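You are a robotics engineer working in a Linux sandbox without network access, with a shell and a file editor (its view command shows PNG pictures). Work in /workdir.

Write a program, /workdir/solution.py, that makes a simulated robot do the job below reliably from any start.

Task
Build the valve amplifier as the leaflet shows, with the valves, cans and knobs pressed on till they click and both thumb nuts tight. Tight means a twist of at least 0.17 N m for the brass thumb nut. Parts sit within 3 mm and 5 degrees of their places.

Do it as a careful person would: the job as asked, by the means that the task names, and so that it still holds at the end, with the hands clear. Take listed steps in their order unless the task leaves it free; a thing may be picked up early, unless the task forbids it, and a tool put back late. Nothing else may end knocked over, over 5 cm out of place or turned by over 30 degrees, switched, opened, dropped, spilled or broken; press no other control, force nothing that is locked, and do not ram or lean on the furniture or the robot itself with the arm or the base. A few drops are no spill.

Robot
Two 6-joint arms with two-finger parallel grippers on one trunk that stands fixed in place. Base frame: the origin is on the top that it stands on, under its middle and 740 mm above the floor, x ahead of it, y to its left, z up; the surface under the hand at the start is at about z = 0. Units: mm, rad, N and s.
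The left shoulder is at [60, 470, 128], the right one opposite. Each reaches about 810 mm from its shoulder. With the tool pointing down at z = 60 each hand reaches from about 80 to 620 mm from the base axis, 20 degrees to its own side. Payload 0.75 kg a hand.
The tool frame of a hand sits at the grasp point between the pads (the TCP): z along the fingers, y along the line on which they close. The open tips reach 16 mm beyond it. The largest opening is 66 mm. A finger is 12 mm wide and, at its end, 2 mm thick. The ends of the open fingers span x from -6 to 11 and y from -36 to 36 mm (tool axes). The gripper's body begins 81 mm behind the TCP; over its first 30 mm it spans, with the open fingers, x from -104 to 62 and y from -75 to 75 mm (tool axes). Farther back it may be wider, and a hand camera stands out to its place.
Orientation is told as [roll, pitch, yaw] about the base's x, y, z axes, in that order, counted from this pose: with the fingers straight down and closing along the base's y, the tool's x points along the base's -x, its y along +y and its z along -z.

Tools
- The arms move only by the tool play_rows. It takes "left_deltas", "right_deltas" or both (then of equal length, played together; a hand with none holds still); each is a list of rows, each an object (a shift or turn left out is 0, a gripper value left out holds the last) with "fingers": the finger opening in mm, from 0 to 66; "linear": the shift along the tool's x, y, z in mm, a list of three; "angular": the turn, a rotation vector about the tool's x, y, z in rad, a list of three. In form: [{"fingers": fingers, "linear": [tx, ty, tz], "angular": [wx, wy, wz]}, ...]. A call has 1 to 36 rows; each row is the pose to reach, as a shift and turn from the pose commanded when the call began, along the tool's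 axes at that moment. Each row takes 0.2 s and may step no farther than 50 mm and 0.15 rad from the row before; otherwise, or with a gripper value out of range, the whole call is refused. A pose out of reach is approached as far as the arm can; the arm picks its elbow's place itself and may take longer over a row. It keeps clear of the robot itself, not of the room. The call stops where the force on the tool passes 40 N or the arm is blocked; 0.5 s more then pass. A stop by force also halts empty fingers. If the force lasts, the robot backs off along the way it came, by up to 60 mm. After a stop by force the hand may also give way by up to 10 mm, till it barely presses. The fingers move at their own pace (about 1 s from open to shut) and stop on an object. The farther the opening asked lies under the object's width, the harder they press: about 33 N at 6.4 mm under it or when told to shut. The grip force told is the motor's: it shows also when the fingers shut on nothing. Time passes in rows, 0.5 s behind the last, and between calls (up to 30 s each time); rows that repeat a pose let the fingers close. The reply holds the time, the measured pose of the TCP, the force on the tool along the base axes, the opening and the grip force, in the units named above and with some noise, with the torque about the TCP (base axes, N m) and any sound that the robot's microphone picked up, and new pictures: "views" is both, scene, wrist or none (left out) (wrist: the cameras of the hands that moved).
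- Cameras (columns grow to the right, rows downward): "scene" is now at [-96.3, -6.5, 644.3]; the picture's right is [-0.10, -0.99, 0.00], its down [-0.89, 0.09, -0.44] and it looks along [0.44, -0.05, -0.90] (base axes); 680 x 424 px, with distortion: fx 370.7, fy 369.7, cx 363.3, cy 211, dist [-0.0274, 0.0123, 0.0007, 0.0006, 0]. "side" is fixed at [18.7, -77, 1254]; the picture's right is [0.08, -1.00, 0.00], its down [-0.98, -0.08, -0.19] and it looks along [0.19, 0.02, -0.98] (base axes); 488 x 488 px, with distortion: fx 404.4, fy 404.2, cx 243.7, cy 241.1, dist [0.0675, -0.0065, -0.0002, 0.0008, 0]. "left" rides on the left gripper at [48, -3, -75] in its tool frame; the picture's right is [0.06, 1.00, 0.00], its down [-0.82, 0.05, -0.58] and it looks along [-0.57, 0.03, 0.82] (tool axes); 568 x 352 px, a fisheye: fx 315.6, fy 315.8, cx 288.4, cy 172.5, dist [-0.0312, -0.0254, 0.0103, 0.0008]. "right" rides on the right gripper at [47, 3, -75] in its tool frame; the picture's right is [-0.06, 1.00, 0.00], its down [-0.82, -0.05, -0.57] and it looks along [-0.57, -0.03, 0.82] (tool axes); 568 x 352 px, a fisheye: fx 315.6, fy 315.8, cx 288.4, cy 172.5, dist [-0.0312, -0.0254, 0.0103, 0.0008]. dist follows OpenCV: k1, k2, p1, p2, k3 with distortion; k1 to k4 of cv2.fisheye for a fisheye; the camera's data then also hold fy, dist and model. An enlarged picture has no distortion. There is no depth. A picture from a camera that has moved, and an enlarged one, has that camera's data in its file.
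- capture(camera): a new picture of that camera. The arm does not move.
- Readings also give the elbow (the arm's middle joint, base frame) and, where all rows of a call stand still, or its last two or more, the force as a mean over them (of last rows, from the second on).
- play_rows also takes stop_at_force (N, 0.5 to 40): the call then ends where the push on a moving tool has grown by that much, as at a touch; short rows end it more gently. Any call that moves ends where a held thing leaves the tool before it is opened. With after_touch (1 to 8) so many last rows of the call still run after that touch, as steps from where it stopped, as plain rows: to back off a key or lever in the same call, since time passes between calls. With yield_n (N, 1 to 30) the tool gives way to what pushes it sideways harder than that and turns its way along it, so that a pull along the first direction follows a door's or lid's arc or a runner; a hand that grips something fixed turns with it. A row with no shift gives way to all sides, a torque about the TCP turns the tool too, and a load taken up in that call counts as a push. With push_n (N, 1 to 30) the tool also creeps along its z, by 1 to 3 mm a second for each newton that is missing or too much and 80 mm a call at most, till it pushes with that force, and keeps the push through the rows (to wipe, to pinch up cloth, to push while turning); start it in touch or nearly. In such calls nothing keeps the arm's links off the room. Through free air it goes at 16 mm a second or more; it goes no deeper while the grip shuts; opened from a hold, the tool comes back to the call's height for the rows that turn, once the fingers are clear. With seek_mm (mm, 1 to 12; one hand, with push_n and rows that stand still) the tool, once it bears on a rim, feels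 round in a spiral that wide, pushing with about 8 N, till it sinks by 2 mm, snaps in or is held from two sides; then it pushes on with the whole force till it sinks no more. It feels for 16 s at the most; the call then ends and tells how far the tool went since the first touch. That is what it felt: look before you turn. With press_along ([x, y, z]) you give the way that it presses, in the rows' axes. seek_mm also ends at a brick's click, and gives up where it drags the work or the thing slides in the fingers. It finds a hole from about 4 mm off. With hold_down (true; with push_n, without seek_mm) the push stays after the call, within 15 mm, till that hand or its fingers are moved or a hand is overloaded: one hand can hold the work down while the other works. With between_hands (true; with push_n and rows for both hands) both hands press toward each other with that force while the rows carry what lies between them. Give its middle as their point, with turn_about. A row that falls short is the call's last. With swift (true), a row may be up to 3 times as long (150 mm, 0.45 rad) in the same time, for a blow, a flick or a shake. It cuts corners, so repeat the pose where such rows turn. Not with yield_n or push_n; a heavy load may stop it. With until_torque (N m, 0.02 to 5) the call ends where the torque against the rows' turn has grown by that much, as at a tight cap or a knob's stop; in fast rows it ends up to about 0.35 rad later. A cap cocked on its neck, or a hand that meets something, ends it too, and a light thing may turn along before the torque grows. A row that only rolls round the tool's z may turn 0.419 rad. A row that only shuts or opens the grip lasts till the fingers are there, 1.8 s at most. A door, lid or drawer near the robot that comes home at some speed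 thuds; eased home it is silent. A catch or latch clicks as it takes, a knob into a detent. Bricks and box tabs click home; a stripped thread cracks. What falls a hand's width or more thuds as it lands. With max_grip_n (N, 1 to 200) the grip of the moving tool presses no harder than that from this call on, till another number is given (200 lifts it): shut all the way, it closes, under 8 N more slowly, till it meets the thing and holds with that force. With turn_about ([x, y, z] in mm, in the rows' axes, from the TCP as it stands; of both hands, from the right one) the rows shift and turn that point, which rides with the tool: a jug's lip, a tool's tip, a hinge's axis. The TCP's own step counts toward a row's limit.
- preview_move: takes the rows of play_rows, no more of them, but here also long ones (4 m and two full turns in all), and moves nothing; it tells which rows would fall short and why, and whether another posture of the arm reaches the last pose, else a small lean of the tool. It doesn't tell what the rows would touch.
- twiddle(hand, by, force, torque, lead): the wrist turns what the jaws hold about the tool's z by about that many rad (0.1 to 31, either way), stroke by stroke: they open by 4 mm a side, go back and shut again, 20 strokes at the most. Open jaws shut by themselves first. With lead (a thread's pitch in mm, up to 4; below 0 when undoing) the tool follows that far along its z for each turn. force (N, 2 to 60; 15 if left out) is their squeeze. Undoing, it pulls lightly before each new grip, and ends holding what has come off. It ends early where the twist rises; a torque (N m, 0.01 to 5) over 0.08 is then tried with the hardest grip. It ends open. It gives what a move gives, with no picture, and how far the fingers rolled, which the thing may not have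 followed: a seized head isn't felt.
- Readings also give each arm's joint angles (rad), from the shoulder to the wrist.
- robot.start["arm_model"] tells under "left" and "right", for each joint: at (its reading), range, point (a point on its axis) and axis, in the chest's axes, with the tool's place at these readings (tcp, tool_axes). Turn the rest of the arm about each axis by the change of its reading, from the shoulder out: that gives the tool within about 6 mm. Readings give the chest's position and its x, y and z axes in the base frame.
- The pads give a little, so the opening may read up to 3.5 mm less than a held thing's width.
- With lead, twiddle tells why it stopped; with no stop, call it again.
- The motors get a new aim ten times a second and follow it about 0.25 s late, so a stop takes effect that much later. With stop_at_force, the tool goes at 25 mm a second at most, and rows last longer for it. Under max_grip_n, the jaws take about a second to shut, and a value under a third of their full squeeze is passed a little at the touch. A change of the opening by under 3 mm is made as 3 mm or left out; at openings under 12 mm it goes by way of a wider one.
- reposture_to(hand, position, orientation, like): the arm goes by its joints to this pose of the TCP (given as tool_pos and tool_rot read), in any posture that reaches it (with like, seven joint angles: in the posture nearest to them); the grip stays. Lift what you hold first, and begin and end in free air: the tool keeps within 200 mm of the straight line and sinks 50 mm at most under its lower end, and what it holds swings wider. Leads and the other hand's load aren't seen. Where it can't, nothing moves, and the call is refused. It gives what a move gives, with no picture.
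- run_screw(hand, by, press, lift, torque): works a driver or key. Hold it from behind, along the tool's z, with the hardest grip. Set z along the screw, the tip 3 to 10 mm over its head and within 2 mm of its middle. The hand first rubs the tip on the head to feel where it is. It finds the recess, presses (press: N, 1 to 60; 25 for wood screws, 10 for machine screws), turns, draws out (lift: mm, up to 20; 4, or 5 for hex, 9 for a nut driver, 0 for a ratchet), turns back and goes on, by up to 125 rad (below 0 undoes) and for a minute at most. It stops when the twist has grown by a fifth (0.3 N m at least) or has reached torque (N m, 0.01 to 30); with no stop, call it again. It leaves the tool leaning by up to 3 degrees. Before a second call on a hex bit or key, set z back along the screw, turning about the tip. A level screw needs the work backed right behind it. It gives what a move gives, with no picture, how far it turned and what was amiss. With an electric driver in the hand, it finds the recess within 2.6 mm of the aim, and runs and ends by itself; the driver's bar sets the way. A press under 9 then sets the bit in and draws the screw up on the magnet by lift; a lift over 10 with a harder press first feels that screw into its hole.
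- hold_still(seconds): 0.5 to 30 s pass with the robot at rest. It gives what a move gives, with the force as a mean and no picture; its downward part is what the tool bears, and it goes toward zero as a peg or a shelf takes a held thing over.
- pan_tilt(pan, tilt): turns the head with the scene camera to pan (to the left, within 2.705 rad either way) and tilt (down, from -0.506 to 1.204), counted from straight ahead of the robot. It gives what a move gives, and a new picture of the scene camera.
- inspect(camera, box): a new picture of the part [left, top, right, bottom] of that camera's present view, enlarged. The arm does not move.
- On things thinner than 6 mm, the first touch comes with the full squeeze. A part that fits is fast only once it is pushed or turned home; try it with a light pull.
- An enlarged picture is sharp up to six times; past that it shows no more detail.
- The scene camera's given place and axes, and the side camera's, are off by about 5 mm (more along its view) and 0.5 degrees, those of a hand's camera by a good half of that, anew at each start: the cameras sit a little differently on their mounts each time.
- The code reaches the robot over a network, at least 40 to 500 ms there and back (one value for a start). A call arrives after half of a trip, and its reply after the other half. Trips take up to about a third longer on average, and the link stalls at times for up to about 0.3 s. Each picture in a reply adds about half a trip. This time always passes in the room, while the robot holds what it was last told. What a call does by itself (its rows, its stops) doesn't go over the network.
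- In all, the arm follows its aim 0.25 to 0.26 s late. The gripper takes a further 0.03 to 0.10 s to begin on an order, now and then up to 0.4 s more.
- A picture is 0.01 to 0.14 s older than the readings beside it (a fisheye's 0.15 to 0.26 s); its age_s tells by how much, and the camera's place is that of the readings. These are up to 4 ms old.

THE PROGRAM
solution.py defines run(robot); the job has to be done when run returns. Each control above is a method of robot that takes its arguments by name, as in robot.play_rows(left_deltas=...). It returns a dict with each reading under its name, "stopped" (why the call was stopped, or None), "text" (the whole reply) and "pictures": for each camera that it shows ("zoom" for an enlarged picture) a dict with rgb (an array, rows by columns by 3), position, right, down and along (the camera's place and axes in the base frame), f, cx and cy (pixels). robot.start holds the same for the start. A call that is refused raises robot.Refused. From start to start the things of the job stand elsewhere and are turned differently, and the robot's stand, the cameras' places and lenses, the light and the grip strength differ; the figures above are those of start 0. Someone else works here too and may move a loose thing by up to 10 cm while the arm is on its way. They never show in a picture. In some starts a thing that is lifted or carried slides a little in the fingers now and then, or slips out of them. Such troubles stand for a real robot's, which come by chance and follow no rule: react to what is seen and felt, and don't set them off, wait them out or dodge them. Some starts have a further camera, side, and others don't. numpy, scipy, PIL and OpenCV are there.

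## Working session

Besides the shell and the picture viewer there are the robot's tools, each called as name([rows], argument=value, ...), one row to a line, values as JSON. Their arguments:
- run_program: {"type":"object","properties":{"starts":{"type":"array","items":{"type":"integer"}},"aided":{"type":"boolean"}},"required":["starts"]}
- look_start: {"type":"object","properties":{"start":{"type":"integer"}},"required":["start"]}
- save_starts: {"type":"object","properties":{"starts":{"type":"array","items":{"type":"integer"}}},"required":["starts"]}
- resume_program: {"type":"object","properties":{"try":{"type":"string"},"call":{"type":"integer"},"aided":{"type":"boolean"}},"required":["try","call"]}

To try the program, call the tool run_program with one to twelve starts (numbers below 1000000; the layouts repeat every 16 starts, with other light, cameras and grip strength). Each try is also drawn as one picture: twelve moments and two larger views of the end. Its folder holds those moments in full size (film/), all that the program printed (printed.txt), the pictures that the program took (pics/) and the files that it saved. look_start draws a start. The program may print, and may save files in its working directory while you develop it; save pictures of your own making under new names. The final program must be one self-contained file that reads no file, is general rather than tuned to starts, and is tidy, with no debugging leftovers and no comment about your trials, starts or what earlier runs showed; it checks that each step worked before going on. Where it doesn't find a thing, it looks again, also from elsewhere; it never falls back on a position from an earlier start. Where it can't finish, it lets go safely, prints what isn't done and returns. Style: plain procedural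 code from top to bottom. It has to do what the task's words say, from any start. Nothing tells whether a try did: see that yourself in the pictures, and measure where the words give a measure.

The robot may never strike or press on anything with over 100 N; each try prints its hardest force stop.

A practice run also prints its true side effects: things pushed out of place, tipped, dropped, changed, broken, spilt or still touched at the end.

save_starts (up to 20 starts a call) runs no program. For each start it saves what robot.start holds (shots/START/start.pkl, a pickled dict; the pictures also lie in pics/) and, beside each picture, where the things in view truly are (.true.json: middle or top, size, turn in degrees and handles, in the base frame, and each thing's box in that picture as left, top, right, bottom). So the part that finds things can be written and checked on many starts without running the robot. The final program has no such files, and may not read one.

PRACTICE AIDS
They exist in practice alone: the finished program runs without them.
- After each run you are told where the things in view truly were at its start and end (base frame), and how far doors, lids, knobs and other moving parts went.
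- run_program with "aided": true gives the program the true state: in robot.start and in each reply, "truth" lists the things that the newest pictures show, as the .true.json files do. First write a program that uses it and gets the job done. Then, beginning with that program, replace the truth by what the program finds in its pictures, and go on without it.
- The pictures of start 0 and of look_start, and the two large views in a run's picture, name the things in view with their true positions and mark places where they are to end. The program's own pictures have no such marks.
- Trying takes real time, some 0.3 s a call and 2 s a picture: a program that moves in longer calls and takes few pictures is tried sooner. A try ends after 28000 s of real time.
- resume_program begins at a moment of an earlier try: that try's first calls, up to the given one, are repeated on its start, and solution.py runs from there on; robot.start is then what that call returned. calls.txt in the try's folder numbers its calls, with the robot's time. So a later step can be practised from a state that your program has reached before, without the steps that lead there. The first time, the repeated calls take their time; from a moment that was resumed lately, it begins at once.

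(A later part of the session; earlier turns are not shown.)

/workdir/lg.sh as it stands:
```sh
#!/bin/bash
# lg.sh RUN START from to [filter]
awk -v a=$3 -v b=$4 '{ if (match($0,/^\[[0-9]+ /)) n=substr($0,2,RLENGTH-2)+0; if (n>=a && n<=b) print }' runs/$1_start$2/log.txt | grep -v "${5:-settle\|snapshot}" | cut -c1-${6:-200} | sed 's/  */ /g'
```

run_program(starts=[106,107,108,109,110,111,112,114,116,117,118,121])

```text
start 106: the program ran to its end; ended at 2272 s after 1195 calls; force stops 0; side effects: none; picture: runs/042_start106/film.png
truly, at the start (base frame, mm): amplifier chassis middle [313.0, -98.0, 57.0], turned -86.0 degrees; valve guard middle [479.0, -100.0, 19.0], turned -89.0 degrees; output transformer middle [437.0, -341.0, 25.0], turned -37.0 degrees; valve shield middle [262.0, -472.0, 33.0], turned -174.0 degrees; guard spacer middle [191.0, -429.0, 26.0], turned -23.0 degrees; output transformer middle [301.0, -380.0, 25.0], turned 147.0 degrees; valve shield middle [587.0, -458.0, 33.0], turned -104.0 degrees; guard spacer middle [165.0, -347.0, 26.0], turned -48.0 degrees; rectifier valve middle [402.0, 332.0, 16.0], turned 44.0 degrees; capacitor can middle [232.0, 292.0, 15.0], turned 53.0 degrees; capacitor can middle [496.0, 277.0, 15.0], turned -89.0 degrees; input valve middle [593.0, 235.0, 15.0], turned 164.0 degrees; input valve middle [439.0, 195.0, 42.0], turned 78.0 degrees; power valve middle [497.0, 136.0, 15.0], turned 118.0 degrees; power valve middle [210.0, 163.0, 15.0], turned -119.0 degrees; brass thumb nut middle [96.0, -311.0, 7.0], turned 158.0 degrees
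truly, at the end (base frame, mm): amplifier chassis middle [313.0, -98.0, 57.0], turned -86.0 degrees; valve guard middle [306.0, -99.0, 99.0], turned -86.0 degrees; output transformer middle [383.0, -213.0, 70.0], turned -86.0 degrees; valve shield middle [303.0, -68.0, 78.0], turned -129.0 degrees; guard spacer middle [296.0, 45.0, 71.0], turned -141.0 degrees; output transformer middle [367.0, 26.0, 70.0], turned -85.0 degrees; valve shield middle [307.0, -127.0, 78.0], turned -80.0 degrees; guard spacer middle [316.0, -241.0, 71.0], turned -26.0 degrees; rectifier valve middle [375.0, -94.0, 96.0], turned 27.0 degrees; capacitor can middle [372.0, -42.0, 82.0], turned 5.0 degrees; capacitor can middle [379.0, -145.0, 82.0], turned -11.0 degrees; input valve middle [303.0, -68.0, 81.0], turned 9.0 degrees; input valve middle [308.0, -128.0, 81.0], turned -135.0 degrees; power valve middle [311.0, -186.0, 91.0], turned 153.0 degrees; power valve middle [299.0, -11.0, 91.0], turned 44.0 degrees; brass thumb nut middle [315.0, -241.0, 109.0], turned 2.0 degrees
True

start 107: the program ran to its end; ended at 2215 s after 1144 calls; force stops 0; side effects: none; picture: runs/042_start107/film.png
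truly, at the start (base frame, mm): amplifier chassis middle [320.0, -95.0, 57.0], turned -86.0 degrees; valve guard middle [480.0, -114.0, 19.0], turned -90.0 degrees; output transformer middle [334.0, -375.0, 25.0], turned 72.0 degrees; valve shield middle [239.0, -358.0, 33.0], turned 61.0 degrees; guard spacer middle [143.0, -122.0, 26.0], turned 158.0 degrees; output transformer middle [505.0, -473.0, 25.0], turned -176.0 degrees; valve shield middle [534.0, -362.0, 33.0], turned -130.0 degrees; guard spacer middle [68.0, -297.0, 26.0], turned 24.0 degrees; rectifier valve middle [436.0, 308.0, 16.0], turned -111.0 degrees; capacitor can middle [503.0, 106.0, 15.0], turned -54.0 degrees; capacitor can middle [365.0, 131.0, 43.0], turned -71.0 degrees; input valve middle [181.0, 263.0, 14.0], turned -142.0 degrees; input valve middle [522.0, 203.0, 15.0], turned 126.0 degrees; power valve middle [523.0, 259.0, 15.0], turned -176.0 degrees; power valve middle [192.0, 191.0, 15.0], turned -25.0 degrees; brass thumb nut middle [363.0, -528.0, 7.0], turned 117.0 degrees
truly, at the end (base frame, mm): amplifier chassis middle [320.0, -94.0, 57.0], turned -86.0 degrees; valve guard middle [313.0, -95.0, 99.0], turned -86.0 degrees; output transformer middle [373.0, 30.0, 70.0], turned -86.0 degrees; valve shield middle [310.0, -65.0, 78.0], turned -3.0 degrees; guard spacer middle [303.0, 47.0, 71.0], turned -159.0 degrees; output transformer middle [391.0, -209.0, 70.0], turned -86.0 degrees; valve shield middle [314.0, -125.0, 78.0], turned -49.0 degrees; guard spacer middle [322.0, -237.0, 71.0], turned 18.0 degrees; rectifier valve middle [382.0, -90.0, 96.0], turned -30.0 degrees; capacitor can middle [379.0, -38.0, 82.0], turned 24.0 degrees; capacitor can middle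 [386.0, -142.0, 82.0], turned -65.0 degrees; input valve middle [314.0, -125.0, 81.0], turned 55.0 degrees; input valve middle [310.0, -65.0, 81.0], turned -4.0 degrees; power valve middle [318.0, -183.0, 91.0], turned 39.0 degrees; power valve middle [307.0, -7.0, 91.0], turned 64.0 degrees; brass thumb nut middle [322.0, -238.0, 109.0], turned 84.0 degrees
True

start 108: the program ran to its end; ended at 2403 s after 1172 calls; force stops 0; side effects: none; picture: runs/042_start108/film.png
truly, at the start (base frame, mm): amplifier chassis middle [315.0, -100.0, 57.0], turned -90.0 degrees; valve guard middle [483.0, -131.0, 19.0], turned -93.0 degrees; output transformer middle [473.0, -415.0, 25.0], turned -20.0 degrees; valve shield middle [396.0, -384.0, 33.0], turned -88.0 degrees; guard spacer middle [499.0, -349.0, 26.0], turned 119.0 degrees; output transformer middle [445.0, -507.0, 25.0], turned -79.0 degrees; valve shield middle [305.0, -455.0, 33.0], turned 83.0 degrees; guard spacer middle [157.0, -300.0, 26.0], turned -27.0 degrees; rectifier valve middle [495.0, 270.0, 16.0], turned 139.0 degrees; capacitor can middle [230.0, 131.0, 15.0], turned 179.0 degrees; capacitor can middle [121.0, -16.0, 15.0], turned -97.0 degrees; input valve middle [148.0, 194.0, 15.0], turned 135.0 degrees; input valve middle [290.0, 340.0, 15.0], turned -87.0 degrees; power valve middle [534.0, 151.0, 15.0], turned -4.0 degrees; power valve middle [420.0, 312.0, 15.0], turned 180.0 degrees; brass thumb nut middle [343.0, -376.0, 7.0], turned -174.0 degrees
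truly, at the end (base frame, mm): amplifier chassis middle [315.0, -100.0, 57.0], turned -90.0 degrees; valve guard middle [307.0, -100.0, 99.0], turned -90.0 degrees; output transformer middle [376.0, -220.0, 70.0], turned 90.0 degrees; valve shield middle [307.0, -70.0, 78.0], turned -107.0 degrees; guard spacer middle [306.0, -243.0, 71.0], turned 143.0 degrees; output transformer middle [376.0, 20.0, 70.0], turned -90.0 degrees; valve shield middle [306.0, -130.0, 78.0], turned 161.0 degrees; guard spacer middle [307.0, 43.0, 71.0], turned 133.0 degrees; rectifier valve middle [377.0, -100.0, 96.0], turned 36.0 degrees; capacitor can middle [377.0, -152.0, 82.0], turned 133.0 degrees; capacitor can middle [377.0, -48.0, 82.0], turned 10.0 degrees; input valve middle [307.0, -70.0, 81.0], turned 63.0 degrees; input valve middle [307.0, -130.0, 81.0], turned 76.0 degrees; power valve middle [307.0, -188.0, 91.0], turned 129.0 degrees; power valve middle [307.0, -12.0, 91.0], turned 54.0 degrees; brass thumb nut middle [307.0, 43.0, 109.0], turned 22.0 degrees
True

start 109: the program ran to its end; ended at 2235 s after 1165 calls; force stops 0; side effects: none; picture: runs/042_start109/film.png
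truly, at the start (base frame, mm): amplifier chassis middle [247.0, -119.0, 57.0], turned -88.0 degrees; valve guard middle [398.0, -104.0, 19.0], turned -89.0 degrees; output transformer middle [539.0, -362.0, 25.0], turned -171.0 degrees; valve shield middle [322.0, -391.0, 33.0], turned 177.0 degrees; guard spacer middle [199.0, -442.0, 26.0], turned 86.0 degrees; output transformer middle [397.0, -411.0, 25.0], turned -89.0 degrees; valve shield middle [357.0, -491.0, 33.0], turned -130.0 degrees; guard spacer middle [381.0, -306.0, 26.0], turned 174.0 degrees; rectifier valve middle [69.0, 102.0, 16.0], turned 89.0 degrees; capacitor can middle [229.0, 335.0, 15.0], turned 108.0 degrees; capacitor can middle [440.0, 100.0, 15.0], turned 101.0 degrees; input valve middle [489.0, 172.0, 15.0], turned 177.0 degrees; input valve middle [510.0, 253.0, 15.0], turned -141.0 degrees; power valve middle [329.0, 320.0, 15.0], turned 176.0 degrees; power valve middle [120.0, 264.0, 15.0], turned 123.0 degrees; brass thumb nut middle [207.0, -387.0, 7.0], turned -7.0 degrees
truly, at the end (base frame, mm): amplifier chassis middle [247.0, -119.0, 57.0], turned -88.0 degrees; valve guard middle [238.0, -120.0, 99.0], turned 92.0 degrees; output transformer middle [311.0, -236.0, 70.0], turned -88.0 degrees; valve shield middle [237.0, -90.0, 78.0], turned -131.0 degrees; guard spacer middle [243.0, -262.0, 71.0], turned 13.0 degrees; output transformer middle [304.0, 2.0, 70.0], turned -88.0 degrees; valve shield middle [239.0, -149.0, 78.0], turned -98.0 degrees; guard spacer middle [234.0, 23.0, 71.0], turned 155.0 degrees; rectifier valve middle [309.0, -117.0, 96.0], turned 101.0 degrees; capacitor can middle [307.0, -65.0, 82.0], turned 23.0 degrees; capacitor can middle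 [310.0, -169.0, 82.0], turned 33.0 degrees; input valve middle [240.0, -149.0, 81.0], turned 16.0 degrees; input valve middle [238.0, -89.0, 81.0], turned 6.0 degrees; power valve middle [236.0, -31.0, 91.0], turned 68.0 degrees; power valve middle [241.0, -207.0, 91.0], turned 7.0 degrees; brass thumb nut middle [234.0, 24.0, 109.0], turned -43.0 degrees
True

start 110: the program ran to its end; ended at 2323 s after 1173 calls; force stops 0; side effects: none; picture: runs/042_start110/film.png
truly, at the start (base frame, mm): amplifier chassis middle [315.0, -100.0, 57.0], turned -90.0 degrees; valve guard middle [478.0, -100.0, 19.0], turned -90.0 degrees; output transformer middle [316.0, -435.0, 25.0], turned 177.0 degrees; valve shield middle [582.0, -430.0, 33.0], turned -175.0 degrees; guard spacer middle [204.0, -409.0, 26.0], turned -56.0 degrees; output transformer middle [138.0, -276.0, 25.0], turned -167.0 degrees; valve shield middle [444.0, -317.0, 33.0], turned -85.0 degrees; guard spacer middle [338.0, -325.0, 26.0], turned 10.0 degrees; rectifier valve middle [515.0, 102.0, 32.0], turned -110.0 degrees; capacitor can middle [374.0, 198.0, 43.0], turned -132.0 degrees; capacitor can middle [508.0, 204.0, 15.0], turned -123.0 degrees; input valve middle [614.0, 190.0, 15.0], turned -14.0 degrees; input valve middle [500.0, 335.0, 14.0], turned 68.0 degrees; power valve middle [200.0, 159.0, 15.0], turned 32.0 degrees; power valve middle [226.0, 330.0, 15.0], turned -74.0 degrees; brass thumb nut middle [389.0, -384.0, 7.0], turned -73.0 degrees
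truly, at the end (base frame, mm): amplifier chassis middle [315.0, -100.0, 57.0], turned -90.0 degrees; valve guard middle [308.0, -99.0, 99.0], turned 90.0 degrees; output transformer middle [377.0, 20.0, 70.0], turned 90.0 degrees; valve shield middle [307.0, -131.0, 78.0], turned -174.0 degrees; guard spacer middle [307.0, 43.0, 71.0], turned 165.0 degrees; output transformer middle [377.0, -220.0, 70.0], turned -90.0 degrees; valve shield middle [307.0, -70.0, 78.0], turned -48.0 degrees; guard spacer middle [307.0, -243.0, 71.0], turned 48.0 degrees; rectifier valve middle [377.0, -100.0, 96.0], turned 138.0 degrees; capacitor can middle [377.0, -152.0, 82.0], turned -169.0 degrees; capacitor can middle [377.0, -48.0, 82.0], turned -1.0 degrees; input valve middle [307.0, -130.0, 81.0], turned -39.0 degrees; input valve middle [307.0, -70.0, 81.0], turned 18.0 degrees; power valve middle [307.0, -188.0, 91.0], turned 80.0 degrees; power valve middle [307.0, -12.0, 91.0], turned 94.0 degrees; brass thumb nut middle [307.0, 43.0, 109.0], turned 16.0 degrees
True

start 111: the program ran to its end; ended at 2020 s after 1115 calls; force stops 0; side effects: none; picture: runs/042_start111/film.png
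truly, at the start (base frame, mm): amplifier chassis middle [315.0, -100.0, 57.0], turned -90.0 degrees; valve guard middle [481.0, -113.0, 19.0], turned -89.0 degrees; output transformer middle [601.0, -417.0, 25.0], turned -104.0 degrees; valve shield middle [391.0, -322.0, 33.0], turned 70.0 degrees; guard spacer middle [306.0, -477.0, 26.0], turned -130.0 degrees; output transformer middle [488.0, -362.0, 25.0], turned -129.0 degrees; valve shield middle [529.0, -483.0, 33.0], turned 6.0 degrees; guard spacer middle [174.0, -116.0, 26.0], turned -15.0 degrees; rectifier valve middle [350.0, 326.0, 16.0], turned -52.0 degrees; capacitor can middle [207.0, 251.0, 15.0], turned -87.0 degrees; capacitor can middle [535.0, 160.0, 15.0], turned -94.0 degrees; input valve middle [110.0, 45.0, 15.0], turned -156.0 degrees; input valve middle [456.0, 82.0, 14.0], turned -63.0 degrees; power valve middle [501.0, 245.0, 19.0], turned -18.0 degrees; power valve middle [539.0, 306.0, 15.0], turned 137.0 degrees; brass thumb nut middle [398.0, -481.0, 7.0], turned 105.0 degrees
truly, at the end (base frame, mm): amplifier chassis middle [315.0, -100.0, 57.0], turned -90.0 degrees; valve guard middle [307.0, -100.0, 99.0], turned -90.0 degrees; output transformer middle [377.0, 20.0, 70.0], turned -90.0 degrees; valve shield middle [306.0, -70.0, 78.0], turned 79.0 degrees; guard spacer middle [307.0, -242.0, 71.0], turned -59.0 degrees; output transformer middle [377.0, -219.0, 70.0], turned -90.0 degrees; valve shield middle [306.0, -130.0, 78.0], turned 76.0 degrees; guard spacer middle [307.0, 43.0, 71.0], turned -36.0 degrees; rectifier valve middle [377.0, -100.0, 96.0], turned 80.0 degrees; capacitor can middle [377.0, -152.0, 82.0], turned 7.0 degrees; capacitor can middle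 [377.0, -48.0, 82.0], turned 10.0 degrees; input valve middle [307.0, -70.0, 81.0], turned 66.0 degrees; input valve middle [307.0, -130.0, 81.0], turned 19.0 degrees; power valve middle [307.0, -188.0, 91.0], turned 59.0 degrees; power valve middle [307.0, -12.0, 91.0], turned 60.0 degrees; brass thumb nut middle [307.0, -243.0, 109.0], turned 123.0 degrees
True

start 112: the program ran to its end; ended at 2575 s after 1097 calls; force stops 0; side effects: none; picture: runs/042_start112/film.png
truly, at the start (base frame, mm): amplifier chassis middle [247.0, -153.0, 57.0], turned -178.0 degrees; valve guard middle [478.0, -101.0, 19.0], turned -93.0 degrees; output transformer middle [507.0, -389.0, 25.0], turned 93.0 degrees; valve shield middle [346.0, -376.0, 33.0], turned -163.0 degrees; guard spacer middle [311.0, -477.0, 26.0], turned -139.0 degrees; output transformer middle [615.0, -507.0, 25.0], turned -157.0 degrees; valve shield middle [190.0, -410.0, 33.0], turned 74.0 degrees; guard spacer middle [361.0, -287.0, 26.0], turned -63.0 degrees; rectifier valve middle [208.0, 152.0, 16.0], turned 64.0 degrees; capacitor can middle [451.0, 79.0, 15.0], turned -7.0 degrees; capacitor can middle [468.0, 304.0, 15.0], turned 89.0 degrees; input valve middle [222.0, 7.0, 15.0], turned -71.0 degrees; input valve middle [142.0, 108.0, 15.0], turned 65.0 degrees; power valve middle [351.0, 23.0, 15.0], turned -11.0 degrees; power valve middle [252.0, 139.0, 15.0], turned 163.0 degrees; brass thumb nut middle [230.0, -340.0, 7.0], turned -162.0 degrees
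truly, at the end (base frame, mm): amplifier chassis middle [247.0, -153.0, 57.0], turned -178.0 degrees; valve guard middle [246.0, -145.0, 99.0], turned 2.0 degrees; output transformer middle [368.0, -210.0, 70.0], turned -178.0 degrees; valve shield middle [217.0, -147.0, 78.0], turned -119.0 degrees; guard spacer middle [389.0, -140.0, 71.0], turned 164.0 degrees; output transformer middle [130.0, -219.0, 70.0], turned 2.0 degrees; valve shield middle [277.0, -145.0, 78.0], turned 29.0 degrees; guard spacer middle [104.0, -150.0, 71.0], turned -26.0 degrees; rectifier valve middle [249.0, -215.0, 96.0], turned 122.0 degrees; capacitor can middle [197.0, -217.0, 82.0], turned 82.0 degrees; capacitor can middle [301.0, -213.0, 82.0], turned 125.0 degrees; input valve middle [276.0, -144.0, 81.0], turned 60.0 degrees; input valve middle [217.0, -146.0, 81.0], turned 106.0 degrees; power valve middle [334.0, -142.0, 91.0], turned 92.0 degrees; power valve middle [159.0, -148.0, 91.0], turned 141.0 degrees; brass thumb nut middle [104.0, -150.0, 109.0], turned -165.0 degrees
True

start 114: the program ran to its end; ended at 2522 s after 1370 calls; force stops 0; side effects: none; picture: runs/042_start114/film.png
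truly, at the start (base frame, mm): amplifier chassis middle [329.0, -107.0, 57.0], turned -92.0 degrees; valve guard middle [478.0, -100.0, 19.0], turned -90.0 degrees; output transformer middle [484.0, -314.0, 25.0], turned 56.0 degrees; valve shield middle [316.0, -485.0, 33.0], turned 23.0 degrees; guard spacer middle [124.0, -214.0, 26.0], turned -19.0 degrees; output transformer middle [544.0, -443.0, 25.0], turned -120.0 degrees; valve shield middle [356.0, -365.0, 33.0], turned 2.0 degrees; guard spacer middle [180.0, -102.0, 26.0], turned -26.0 degrees; rectifier valve middle [328.0, 325.0, 16.0], turned 164.0 degrees; capacitor can middle [105.0, 128.0, 15.0], turned 137.0 degrees; capacitor can middle [506.0, 143.0, 15.0], turned 98.0 degrees; input valve middle [495.0, 235.0, 15.0], turned 172.0 degrees; input valve middle [475.0, 351.0, 15.0], turned 102.0 degrees; power valve middle [497.0, 172.0, 45.0], turned -10.0 degrees; power valve middle [191.0, 280.0, 15.0], turned 92.0 degrees; brass thumb nut middle [51.0, -332.0, 7.0], turned 162.0 degrees
truly, at the end (base frame, mm): amplifier chassis middle [329.0, -107.0, 57.0], turned -92.0 degrees; valve guard middle [321.0, -107.0, 99.0], turned -92.0 degrees; output transformer middle [388.0, -228.0, 70.0], turned 88.0 degrees; valve shield middle [320.0, -137.0, 78.0], turned 43.0 degrees; guard spacer middle [316.0, -250.0, 71.0], turned -48.0 degrees; output transformer middle [394.0, 10.0, 70.0], turned -92.0 degrees; valve shield middle [322.0, -77.0, 78.0], turned 50.0 degrees; guard spacer middle [326.0, 35.0, 71.0], turned -68.0 degrees; rectifier valve middle [391.0, -109.0, 96.0], turned 73.0 degrees; capacitor can middle [392.0, -57.0, 82.0], turned 9.0 degrees; capacitor can middle [389.0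, -161.0, 82.0], turned -61.0 degrees; input valve middle [320.0, -137.0, 81.0], turned -22.0 degrees; input valve middle [322.0, -77.0, 81.0], turned -85.0 degrees; power valve middle [318.0, -195.0, 91.0], turned -127.0 degrees; power valve middle [323.0, -19.0, 91.0], turned 55.0 degrees; brass thumb nut middle [317.0, -250.0, 109.0], turned -173.0 degrees
True

start 116: the program ran to its end; ended at 2222 s after 1126 calls; force stops 0; side effects: none; picture: runs/042_start116/film.png
truly, at the start (base frame, mm): amplifier chassis middle [197.0, -178.0, 57.0], turned -180.0 degrees; valve guard middle [456.0, -125.0, 19.0], turned -89.0 degrees; output transformer middle [472.0, -394.0, 25.0], turned 161.0 degrees; valve shield middle [400.0, -489.0, 33.0], turned -13.0 degrees; guard spacer middle [296.0, -444.0, 26.0], turned -164.0 degrees; output transformer middle [204.0, -474.0, 25.0], turned 4.0 degrees; valve shield middle [195.0, -383.0, 33.0], turned -14.0 degrees; guard spacer middle [450.0, -318.0, 26.0], turned -84.0 degrees; rectifier valve middle [201.0, 12.0, 16.0], turned -161.0 degrees; capacitor can middle [302.0, 312.0, 15.0], turned 139.0 degrees; capacitor can middle [571.0, 185.0, 15.0], turned -148.0 degrees; input valve middle [222.0, 182.0, 14.0], turned 96.0 degrees; input valve middle [155.0, 232.0, 15.0], turned -119.0 degrees; power valve middle [112.0, -5.0, 15.0], turned -87.0 degrees; power valve middle [358.0, 37.0, 15.0], turned -47.0 degrees; brass thumb nut middle [552.0, -432.0, 7.0], turned -139.0 degrees
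truly, at the end (base frame, mm): amplifier chassis middle [197.0, -178.0, 57.0], turned -180.0 degrees; valve guard middle [197.0, -171.0, 99.0], turned 0.0 degrees; output transformer middle [317.0, -239.0, 70.0], turned -180.0 degrees; valve shield middle [167.0, -171.0, 78.0], turned 46.0 degrees; guard spacer middle [340.0, -169.0, 71.0], turned -134.0 degrees; output transformer middle [78.0, -241.0, 70.0], turned -179.0 degrees; valve shield middle [227.0, -171.0, 78.0], turned 96.0 degrees; guard spacer middle [54.0, -171.0, 71.0], turned -13.0 degrees; rectifier valve middle [197.0, -240.0, 96.0], turned 109.0 degrees; capacitor can middle [249.0, -240.0, 82.0], turned 61.0 degrees; capacitor can middle [145.0, -241.0, 82.0], turned 96.0 degrees; input valve middle [227.0, -170.0, 81.0], turned -169.0 degrees; input valve middle [167.0, -171.0, 81.0], turned 91.0 degrees; power valve middle [109.0, -171.0, 91.0], turned 177.0 degrees; power valve middle [285.0, -170.0, 91.0], turned 82.0 degrees; brass thumb nut middle [54.0, -171.0, 109.0], turned -140.0 degrees
True

start 117: the program ran to its end; ended at 2291 s after 1069 calls; force stops 0; side effects: none; picture: runs/042_start117/film.png
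truly, at the start (base frame, mm): amplifier chassis middle [210.0, -101.0, 57.0], turned -91.0 degrees; valve guard middle [457.0, -76.0, 19.0], turned -95.0 degrees; output transformer middle [626.0, -389.0, 25.0], turned -75.0 degrees; valve shield middle [325.0, -391.0, 33.0], turned 114.0 degrees; guard spacer middle [268.0, -506.0, 26.0], turned 168.0 degrees; output transformer middle [516.0, -438.0, 25.0], turned 0.0 degrees; valve shield middle [394.0, -426.0, 33.0], turned -89.0 degrees; guard spacer middle [140.0, -325.0, 26.0], turned 101.0 degrees; rectifier valve middle [483.0, 144.0, 50.0], turned 104.0 degrees; capacitor can middle [426.0, 325.0, 15.0], turned 180.0 degrees; capacitor can middle [117.0, 171.0, 15.0], turned -88.0 degrees; input valve middle [248.0, 327.0, 15.0], turned 72.0 degrees; input valve middle [365.0, 344.0, 15.0], turned 131.0 degrees; power valve middle [554.0, 221.0, 15.0], turned 46.0 degrees; power valve middle [217.0, 129.0, 15.0], turned -47.0 degrees; brass thumb nut middle [346.0, -181.0, 7.0], turned 111.0 degrees
truly, at the end (base frame, mm): amplifier chassis middle [210.0, -101.0, 57.0], turned -91.0 degrees; valve guard middle [202.0, -101.0, 99.0], turned 90.0 degrees; output transformer middle [271.0, -221.0, 70.0], turned -91.0 degrees; valve shield middle [203.0, -70.0, 78.0], turned 154.0 degrees; guard spacer middle [201.0, -244.0, 71.0], turned -173.0 degrees; output transformer middle [273.0, 18.0, 70.0], turned -90.0 degrees; valve shield middle [202.0, -130.0, 78.0], turned -100.0 degrees; guard spacer middle [203.0, 43.0, 71.0], turned 57.0 degrees; rectifier valve middle [272.0, -101.0, 96.0], turned -21.0 degrees; capacitor can middle [273.0, -49.0, 82.0], turned -159.0 degrees; capacitor can middle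 [272.0, -153.0, 82.0], turned -6.0 degrees; input valve middle [202.0, -131.0, 81.0], turned -5.0 degrees; input valve middle [202.0, -71.0, 81.0], turned 15.0 degrees; power valve middle [201.0, -189.0, 91.0], turned 179.0 degrees; power valve middle [203.0, -13.0, 91.0], turned 93.0 degrees; brass thumb nut middle [201.0, -244.0, 109.0], turned 50.0 degrees
True

start 118: the program ran to its end; ended at 3023 s after 1519 calls; force stops 1, the hardest at 58 N; side effects: none; picture: runs/042_start118/film.png
truly, at the start (base frame, mm): amplifier chassis middle [315.0, -100.0, 57.0], turned -90.0 degrees; valve guard middle [475.0, -70.0, 19.0], turned -89.0 degrees; output transformer middle [469.0, -341.0, 25.0], turned 42.0 degrees; valve shield middle [326.0, -352.0, 33.0], turned 139.0 degrees; guard spacer middle [455.0, -423.0, 26.0], turned 20.0 degrees; output transformer middle [492.0, -492.0, 25.0], turned -44.0 degrees; valve shield middle [299.0, -424.0, 33.0], turned 164.0 degrees; guard spacer middle [397.0, -431.0, 26.0], turned -90.0 degrees; rectifier valve middle [376.0, 327.0, 16.0], turned 11.0 degrees; capacitor can middle [372.0, 128.0, 43.0], turned 178.0 degrees; capacitor can middle [213.0, 263.0, 15.0], turned 98.0 degrees; input valve middle [508.0, 296.0, 15.0], turned -164.0 degrees; input valve middle [113.0, 93.0, 15.0], turned -117.0 degrees; power valve middle [194.0, 146.0, 15.0], turned 102.0 degrees; power valve middle [565.0, 150.0, 15.0], turned -44.0 degrees; brass thumb nut middle [618.0, -407.0, 7.0], turned 3.0 degrees
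truly, at the end (base frame, mm): amplifier chassis middle [315.0, -100.0, 57.0], turned -90.0 degrees; valve guard middle [307.0, -100.0, 99.0], turned -90.0 degrees; output transformer middle [376.0, 21.0, 70.0], turned -90.0 degrees; valve shield middle [307.0, -71.0, 78.0], turned -172.0 degrees; guard spacer middle [307.0, 44.0, 71.0], turned 50.0 degrees; output transformer middle [376.0, -219.0, 70.0], turned -90.0 degrees; valve shield middle [308.0, -129.0, 78.0], turned -128.0 degrees; guard spacer middle [307.0, -243.0, 71.0], turned -43.0 degrees; rectifier valve middle [377.0, -100.0, 96.0], turned 80.0 degrees; capacitor can middle [377.0, -152.0, 82.0], turned 163.0 degrees; capacitor can middle [377.0, -48.0, 82.0], turned 11.0 degrees; input valve middle [307.0, -70.0, 81.0], turned 18.0 degrees; input valve middle [307.0, -130.0, 81.0], turned 59.0 degrees; power valve middle [307.0, -12.0, 91.0], turned 98.0 degrees; power valve middle [307.0, -188.0, 91.0], turned 63.0 degrees; brass thumb nut middle [307.0, -243.0, 109.0], turned -151.0 degrees
True

start 121: the program ran to its end; ended at 2413 s after 1290 calls; force stops 0; side effects: none; picture: runs/042_start121/film.png
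truly, at the start (base frame, mm): amplifier chassis middle [295.0, -129.0, 57.0], turned 89.0 degrees; valve guard middle [473.0, -103.0, 19.0], turned -88.0 degrees; output transformer middle [654.0, -369.0, 25.0], turned 121.0 degrees; valve shield middle [490.0, -390.0, 33.0], turned -100.0 degrees; guard spacer middle [338.0, -422.0, 26.0], turned 149.0 degrees; output transformer middle [271.0, -398.0, 25.0], turned 41.0 degrees; valve shield middle [190.0, -457.0, 33.0], turned 109.0 degrees; guard spacer middle [418.0, -444.0, 26.0], turned -91.0 degrees; rectifier valve middle [484.0, 115.0, 16.0], turned -92.0 degrees; capacitor can middle [504.0, 307.0, 15.0], turned 15.0 degrees; capacitor can middle [509.0, 235.0, 15.0], turned 78.0 degrees; input valve middle [527.0, 172.0, 15.0], turned -174.0 degrees; input valve middle [246.0, 142.0, 15.0], turned -148.0 degrees; power valve middle [138.0, 13.0, 15.0], turned -112.0 degrees; power valve middle [170.0, 259.0, 15.0], turned -159.0 degrees; brass thumb nut middle [145.0, -334.0, 7.0], turned 113.0 degrees
truly, at the end (base frame, mm): amplifier chassis middle [295.0, -129.0, 57.0], turned 89.0 degrees; valve guard middle [302.0, -130.0, 99.0], turned -91.0 degrees; output transformer middle [235.0, -9.0, 70.0], turned -90.0 degrees; valve shield middle [302.0, -159.0, 78.0], turned -91.0 degrees; guard spacer middle [305.0, 14.0, 71.0], turned 157.0 degrees; output transformer middle [232.0, -248.0, 70.0], turned 89.0 degrees; valve shield middle [303.0, -99.0, 78.0], turned 47.0 degrees; guard spacer middle [301.0, -272.0, 71.0], turned -116.0 degrees; rectifier valve middle [233.0, -128.0, 96.0], turned 120.0 degrees; capacitor can middle [234.0, -76.0, 82.0], turned 18.0 degrees; capacitor can middle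 [232.0, -180.0, 82.0], turned -19.0 degrees; input valve middle [303.0, -99.0, 81.0], turned 18.0 degrees; input valve middle [302.0, -159.0, 81.0], turned 54.0 degrees; power valve middle [304.0, -41.0, 91.0], turned 139.0 degrees; power valve middle [302.0, -217.0, 91.0], turned 112.0 degrees; brass thumb nut middle [305.0, 14.0, 109.0], turned -126.0 degrees
True
```

```bash
cd /workdir; for d in runs/042_start*; do echo "$d $(grep -h 'END' $d/log.txt | cut -c1-60)"; grep -h "TROUBLE\|MISSED" $d/log.txt | cut -c1-110; done
```

```text
runs/042_start106 [1195 2272s] END 18 real 2096.83 cpu 337.20
[394 770s] TROUBLE the power valve has been moved 
[833 1580s] TROUBLE the thumb nut slipped out of the right hand 
[1034 1956s] TROUBLE the thumb nut does not sit fast in its place 
runs/042_start107 [1144 2215s] END 18 real 1848.54 cpu 243.83
runs/042_start108 [1172 2403s] END 18 real 1929.11 cpu 253.01
[892 1819s] TROUBLE the hand does not come to rest round the thumb nut 
runs/042_start109 [1165 2235s] END 18 real 2040.40 cpu 303.42
[113 214s] TROUBLE the output transformer has been moved 
[443 850s] MISSED power valve
[519 988s] MISSED power valve
runs/042_start110 [1173 2323s] END 18 real 1972.54 cpu 278.85
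[850 1664s] TROUBLE the thumb nut slipped out of the left hand 
runs/042_start111 [1115 2020s] END 18 real 1821.31 cpu 247.55
runs/042_start112 [1097 2575s] END 18 real 1902.60 cpu 235.16
runs/042_start114 [1370 2522s] END 18 real 2126.06 cpu 326.65
[350 660s] MISSED capacitor can
[816 1538s] TROUBLE the valve guard slipped out of the right hand 
[1058 2017s] TROUBLE the fingers met something before they were round the thumb nut 
[1095 2064s] TROUBLE the fingers met something before they were round the thumb nut 
[1136 2118s] TROUBLE the fingers met something before they were behind the thumb nut 
runs/042_start116 [1126 2222s] END 18 real 2057.80 cpu 305.53
[402 768s] TROUBLE the power valve has been moved 
[575 1107s] TROUBLE the input valve slipped out of the left hand 
runs/042_start117 [1069 2291s] END 18 real 2066.91 cpu 323.68
[114 251s] TROUBLE the output transformer has been moved 
[231 510s] TROUBLE the capacitor can slipped out of the left hand 
runs/042_start118 [1519 3023s] END 18 real 2384.86 cpu 386.67
[81 171s] TROUBLE the output transformer slipped out of the right hand 
[305 650s] MISSED capacitor can
[735 1516s] TROUBLE the valve shield is not where it was thought to be 
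[1080 2242s] TROUBLE the hand met something on its way 
[1085 2250s] TROUBLE the hand met something on its way 
[1125 2319s] TROUBLE the hand met something on its way 
[1132 2329s] TROUBLE the hand met something on its way 
[1138 2336s] TROUBLE the hand was stopped on its way 
[1145 2346s] TROUBLE the hand met something on its way 
[1165 2373s] TROUBLE the thumb nut is not where it was thought to be 
[1201 2431s] TROUBLE the fingers met something before they were round the thumb nut 
[1233 2478s] TROUBLE the hand met something on its way 
runs/042_start121 [1290 2413s] END 18 real 2164.50 cpu 355.89
[135 275s] MISSED output transformer
[278 513s] TROUBLE the left hand did not get hold of the capacitor can 
[666 1249s] MISSED input valve
[758 1399s] MISSED valve shield
[847 1576s] MISSED guard spacer
[1031 1933s] TROUBLE the thumb nut slipped out of the right hand 
```

```bash
cd /workdir && ./lg.sh 042 118 1066 1260 "snapshot\|PRINT\|survey" 170 | sed 's/^\[\([0-9]*\) [0-9]*s\]/\1/' | head -70; awk '$1>=1076 && $1<=1086 || $1>=1135 && $1<=1140' runs/042_start118/acts.txt | cut -c1-250
```

```text
1067 settle right [-1.66 0.34 -3.8 ] [ 0.83 -2.52 -8.01 -4.98 1.94 2.91]
1068 settle right [-0.08 -0.46 -0.01] [ 0.52 -0.75 1.34 0.82 -1.94 0.98]
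1069 last look 0.41 [-0.05 -0.07 0.03]
1072 reached [ 0.99 -1.05 -2.75] True
1073 reached [-0.46 0.46 2.51] True
1074 closed right 23.50 [ 1.17 -0.22 16.18]
1075 turn 0.12 2.23 0.67 [ 0.75 -0.03 1.98 0.02 1.17 -2.31]
1075 travel right [ 303.13 -253.41 150.18] cost 13.43 touch 0 3 [-7.63 21.9 ]
1078 held right [0.57 0.61] [-1.2 0.32 0.45 0. -0.01 0. ] [0.59, 0.59, 0.59, 0.59, 0.59]
1079 settle right [ 3.96 -2.37 7.55] [12.04 22.77 -0.23 2.56 8.63 -0.95]
1080 TROUBLE the hand met something on its way 
1080 turn 0.47 2.45 0.68 [ 0.76 -0.03 1.98 0.01 1.16 -2.3 ]
1080 travel right [ 304.35 -253.2 150.64] cost 0.00 touch 0 3 [12.18 22.01]
1083 held right [0.55 0.62] [ 0.42 -0.15 0.21 0. 0. 0. ] [0.59, 0.59, 0.59, 0.59, 0.59]
1084 settle right [ 2.23 -1.37 7.72] [ 6.55 16.55 7.76 2.12 -6.39 10.08]
1085 TROUBLE the hand met something on its way 
1089 set down right [ 140. -155. 7.] [0. 0. 1.] [-0. 0. 1.] 42.10 [-0.01 0.01 -1. ] 8
1090 travel right [ 145.43 -152.59 73.61] cost 5.70 touch 0 3 [16.45 14.46]
1092 settle right [-1.5 0.71 -0.35] [-2.35 0.91 -2.62 -5.14 6.07 -0.43]
1093 settle right [1.39 1.4 0.31] [ 3.33 -5.46 8.35 -0.56 -4.81 -1.38]
1094 settle right [-0.77 -0.68 0.9 ] [-3.12 3.39 -0.82 2.81 -3.79 -0.59]
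1095 settle right [-0.71 -1.6 -1.82] [ 0.66 2.58 -10.6 -3.32 9.64 1.77]
1097 held right [0.47 0.2 ] [1.05 0.58 0.26 0. 0.02 0. ] [0.34, 0.34, 0.33, 0.34, 0.25]
1100 travel right [ 150.43 -157.87 116.55] cost 0.00 touch 0 3 [ 2.96 24.32]
1103 travel right [ 76.37 -154.14 96.83] cost 0.00 touch 0 3 [24.32 30.4 ]
1106 examined thumb nut 0.63 66.72 3 [ 138.25 -154. 6.45] [-1.75 1. -0.55] [0. 0. 1.]
1108 grip right to fit it 19.00 lean 0.00 0.00 room 17.84 17.84 18.67 cost 0.00 reach 0.53 334.07
1108 travel right [ 143.31 -151.38 73.95] cost 2.70 touch 0 3 [30.4 15.24]
1110 settle right [1.14 0.65 1.13] [ 1.51 0.58 3.66 2.74 -2.26 -2.9 ]
1111 settle right [-0.83 1.25 -0.38] [-3.24 -4. 3.81 -0.07 -0.41 -6.12]
1112 settle right [0.45 0.15 1. ] [-0.59 4.67 -2.19 3.57 3.73 4.63]
1113 settle right [-0.32 0.85 0.84] [-2.92 -1.89 5.81 2.81 -6.03 -5.4 ]
1114 last look 0.50 [ 0.02 0.03 -0.03]
1117 reached [ 0.62 -0.52 -1.29] True
1118 closed right 23.20 [-2.12 0.82 18.73]
1119 turn 2.70 8.52 0.86 [ 0.75 -0.03 1.97 0.03 1.17 1.26]
1119 travel right [ 302.21 -253.05 152.75] cost 5.70 touch 0 3 [ 2.59 22.01]
1122 held right [0.34 0.56] [-1.21 -1.24 1.52 -0. -0.01 0. ] [0.45, 0.46, 0.46, 0.46, 0.46]
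1123 settle right [ 1.8 -1.78 4.96] [ 3.8 14.18 0.95 6.81 0.41 -1.37]
1124 settle right [ 1.97 -2.27 4.59] [ 8. 10.19 4.2 2.06 -5.7 9.09]
1125 TROUBLE the hand met something on its way 
1125 turn 3.69 9.68 0.85 [ 0.75 -0.03 1.97 0.03 1.18 1.26]
1126 travel right [ 301.8 -251.38 154.29] cost 0.00 touch 0 3 [14.37 21.94]
1129 held right [0.38 0.59] [-0.09 0.36 0.31 -0. -0.01 0. ] [0.48, 0.48, 0.48, 0.48, 0.48]
1130 settle right [ 1.22 -1.4 4.73] [ 4.07 13.78 0.64 2.82 0.01 -0.16]
1131 settle right [ 1.53 -1.1 4.43] [ 2.97 12.44 1.16 4.66 1.32 3.26]
1132 TROUBLE the hand met something on its way 
1136 set down right [ 355. -435. 7.] [0. 0. 1.] [ 0. -0. 1.] 61.52 [-0. 0.02 -1. ] 8
1137 travel right [ 359.18 -435.22 75.2 ] cost 4.95 touch 0 3 [14.12 12.31]
1138 TROUBLE the hand was stopped on its way 
1142 set down right [ 475. -420. 7.] [0. 0. 1.] [0. 0. 1.] 61.72 [-0.02 -0. -1. ] 8
1143 travel right [ 475.55 -424.58 78.02] cost 0.00 touch 0 3 [49.77 15.2 ]
1145 TROUBLE the hand met something on its way 
1149 set down right [ 335. -380. 7.] [0. 0. 1.] [0. 0. 1.] 61.57 [-0.02 -0. -1. ] 8
1149 travel right [ 336.46 -382.47 75. ] cost 2.70 touch 0 3 [ 3. 12.18]
1151 settle right [ 1.05 -0.75 1.53] [ 3.79 3.33 2.26 -0.13 -1.48 -0.66]
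1152 settle right [-1.82 0.33 0.71] [-2.54 9.08 -7.62 -1.24 3.13 -7.28]
1153 settle right [-0.01 0.13 -0.37] [-1.63 1.23 -2.86 1.99 5.02 1.87]
1155 held right [0.55 0.23] [ 0.04 0.41 -0.31 -0. 0.01 -0. ] [0.39, 0.38, 0.39, 0.38, 0.39]
1159 travel right [ 346.45 -378.25 116.48] cost 0.00 touch 0 3 [51.32 54. ]
1162 travel right [ 364.39 -440.09 94.44] cost 0.00 touch 0 3 [54. 16.87]
1165 examined thumb nut 0.05 -11.84 3 [ 310.91 -378.41 49.05] [-24.09 1.59 42.05] [ 0.94 0.26 -0.2 ]
1165 TROUBLE the thumb nut is not where it was thought to be 
1167 travel right [ 228.69 -481.42 304.47] cost 0.00 touch 0 3 [50.28 54. ]
1169 chassis [-0.03 0.2 -0.11] 22 22
1178 travel right [ 296.02 -369.35 116.46] cost 0.00 touch 0 3 [54. 54.]
1181 travel right [ 309.51 -441.81 93.52] cost 0.00 touch 0 3 [54. 15.54]
1184 examined thumb nut 0.47 50.91 3 [ 290.8 -380.21 6.91] [ 3.31 -2.81 -0.09] [ 0.01 -0.02 -1. ]
1184 travel right [ 292.58 -368.78 116.39] cost 1.88 touch 0 3 [15.54 36.88]
1187 travel right [ 312.82 -444.62 93.44] cost 2.12 touch 0 3 [36.88 15.45]
1076 play_rows {'right_deltas': 18} t=2236.5 p=[304.4, -238.6, 151.9] F=[4.2, 2.3, 2.0] w=23.2 g=28.8 stop=None 
1077 inspect {'camera': 'right', 'box': [187, 30, 403, 229]}
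1078 inspect {'camera': 'scene', 'box': [431, 148, 468, 178]}
1079 play_rows {'right_deltas': 6} t=2240.1 p=[308.5, -240.7, 146.5] F=[0.9, -5.0, 13.0] w=23.2 g=29.4 stop=None 
1080 play_rows {'right_deltas': 6} t=2242.1 p=[306.9, -239.7, 146.3] F=[0.9, -8.0, 24.1] w=23.2 g=28.9 stop=None 
1081 play_rows {'right_deltas': 4} t=2243.8 p=[302.6, -238.4, 152.3] F=[-2.2, -1.7, -1.9] w=23.5 g=29.3 stop=None 
1082 inspect {'camera': 'right', 'box': [189, 35, 404, 231]}
1083 inspect {'camera': 'scene', 'box': [432, 149, 469, 179]}
1084 play_rows {'right_deltas': 6} t=2247.5 p=[306.3, -239.8, 146.8] F=[-0.5, -7.6, 18.2] w=23.2 g=29.0 stop=None 
1085 play_rows {'right_deltas': 6} t=2249.5 p=[306.3, -239.9, 146.3] F=[-0.2, -10.3, 31.9] w=23.2 g=29.1 stop=None 
1086 inspect {'camera': 'scene', 'box': [112, 63, 360, 246]}
1135 inspect {'camera': 'scene', 'box': [355, 63, 603, 246]}
1136 inspect {'camera': 'scene', 'box': [355, 241, 603, 424]}
1137 reposture_to {'hand': 'right'} t=2332.8 p=[303.3, -237.9, 147.6] F=[1.1, 1.8, 5.4] w=23.2 g=28.9 stop=None 
1138 play_rows {'right_deltas': 14} t=2336.4 p=[377.6, -425.0, 113.6] F=[0.3, 1.0, 3.6] w=23.2 g=28.7 stop=stopped in row 14 (right hand): the force on the tool passed its limit at 5 stops so far: 1, the hardest at 58 N
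1139 inspect {'camera': 'scene', 'box': [112, 63, 360, 246]}
1140 inspect {'camera': 'scene', 'box': [112, 241, 360, 424]}
```

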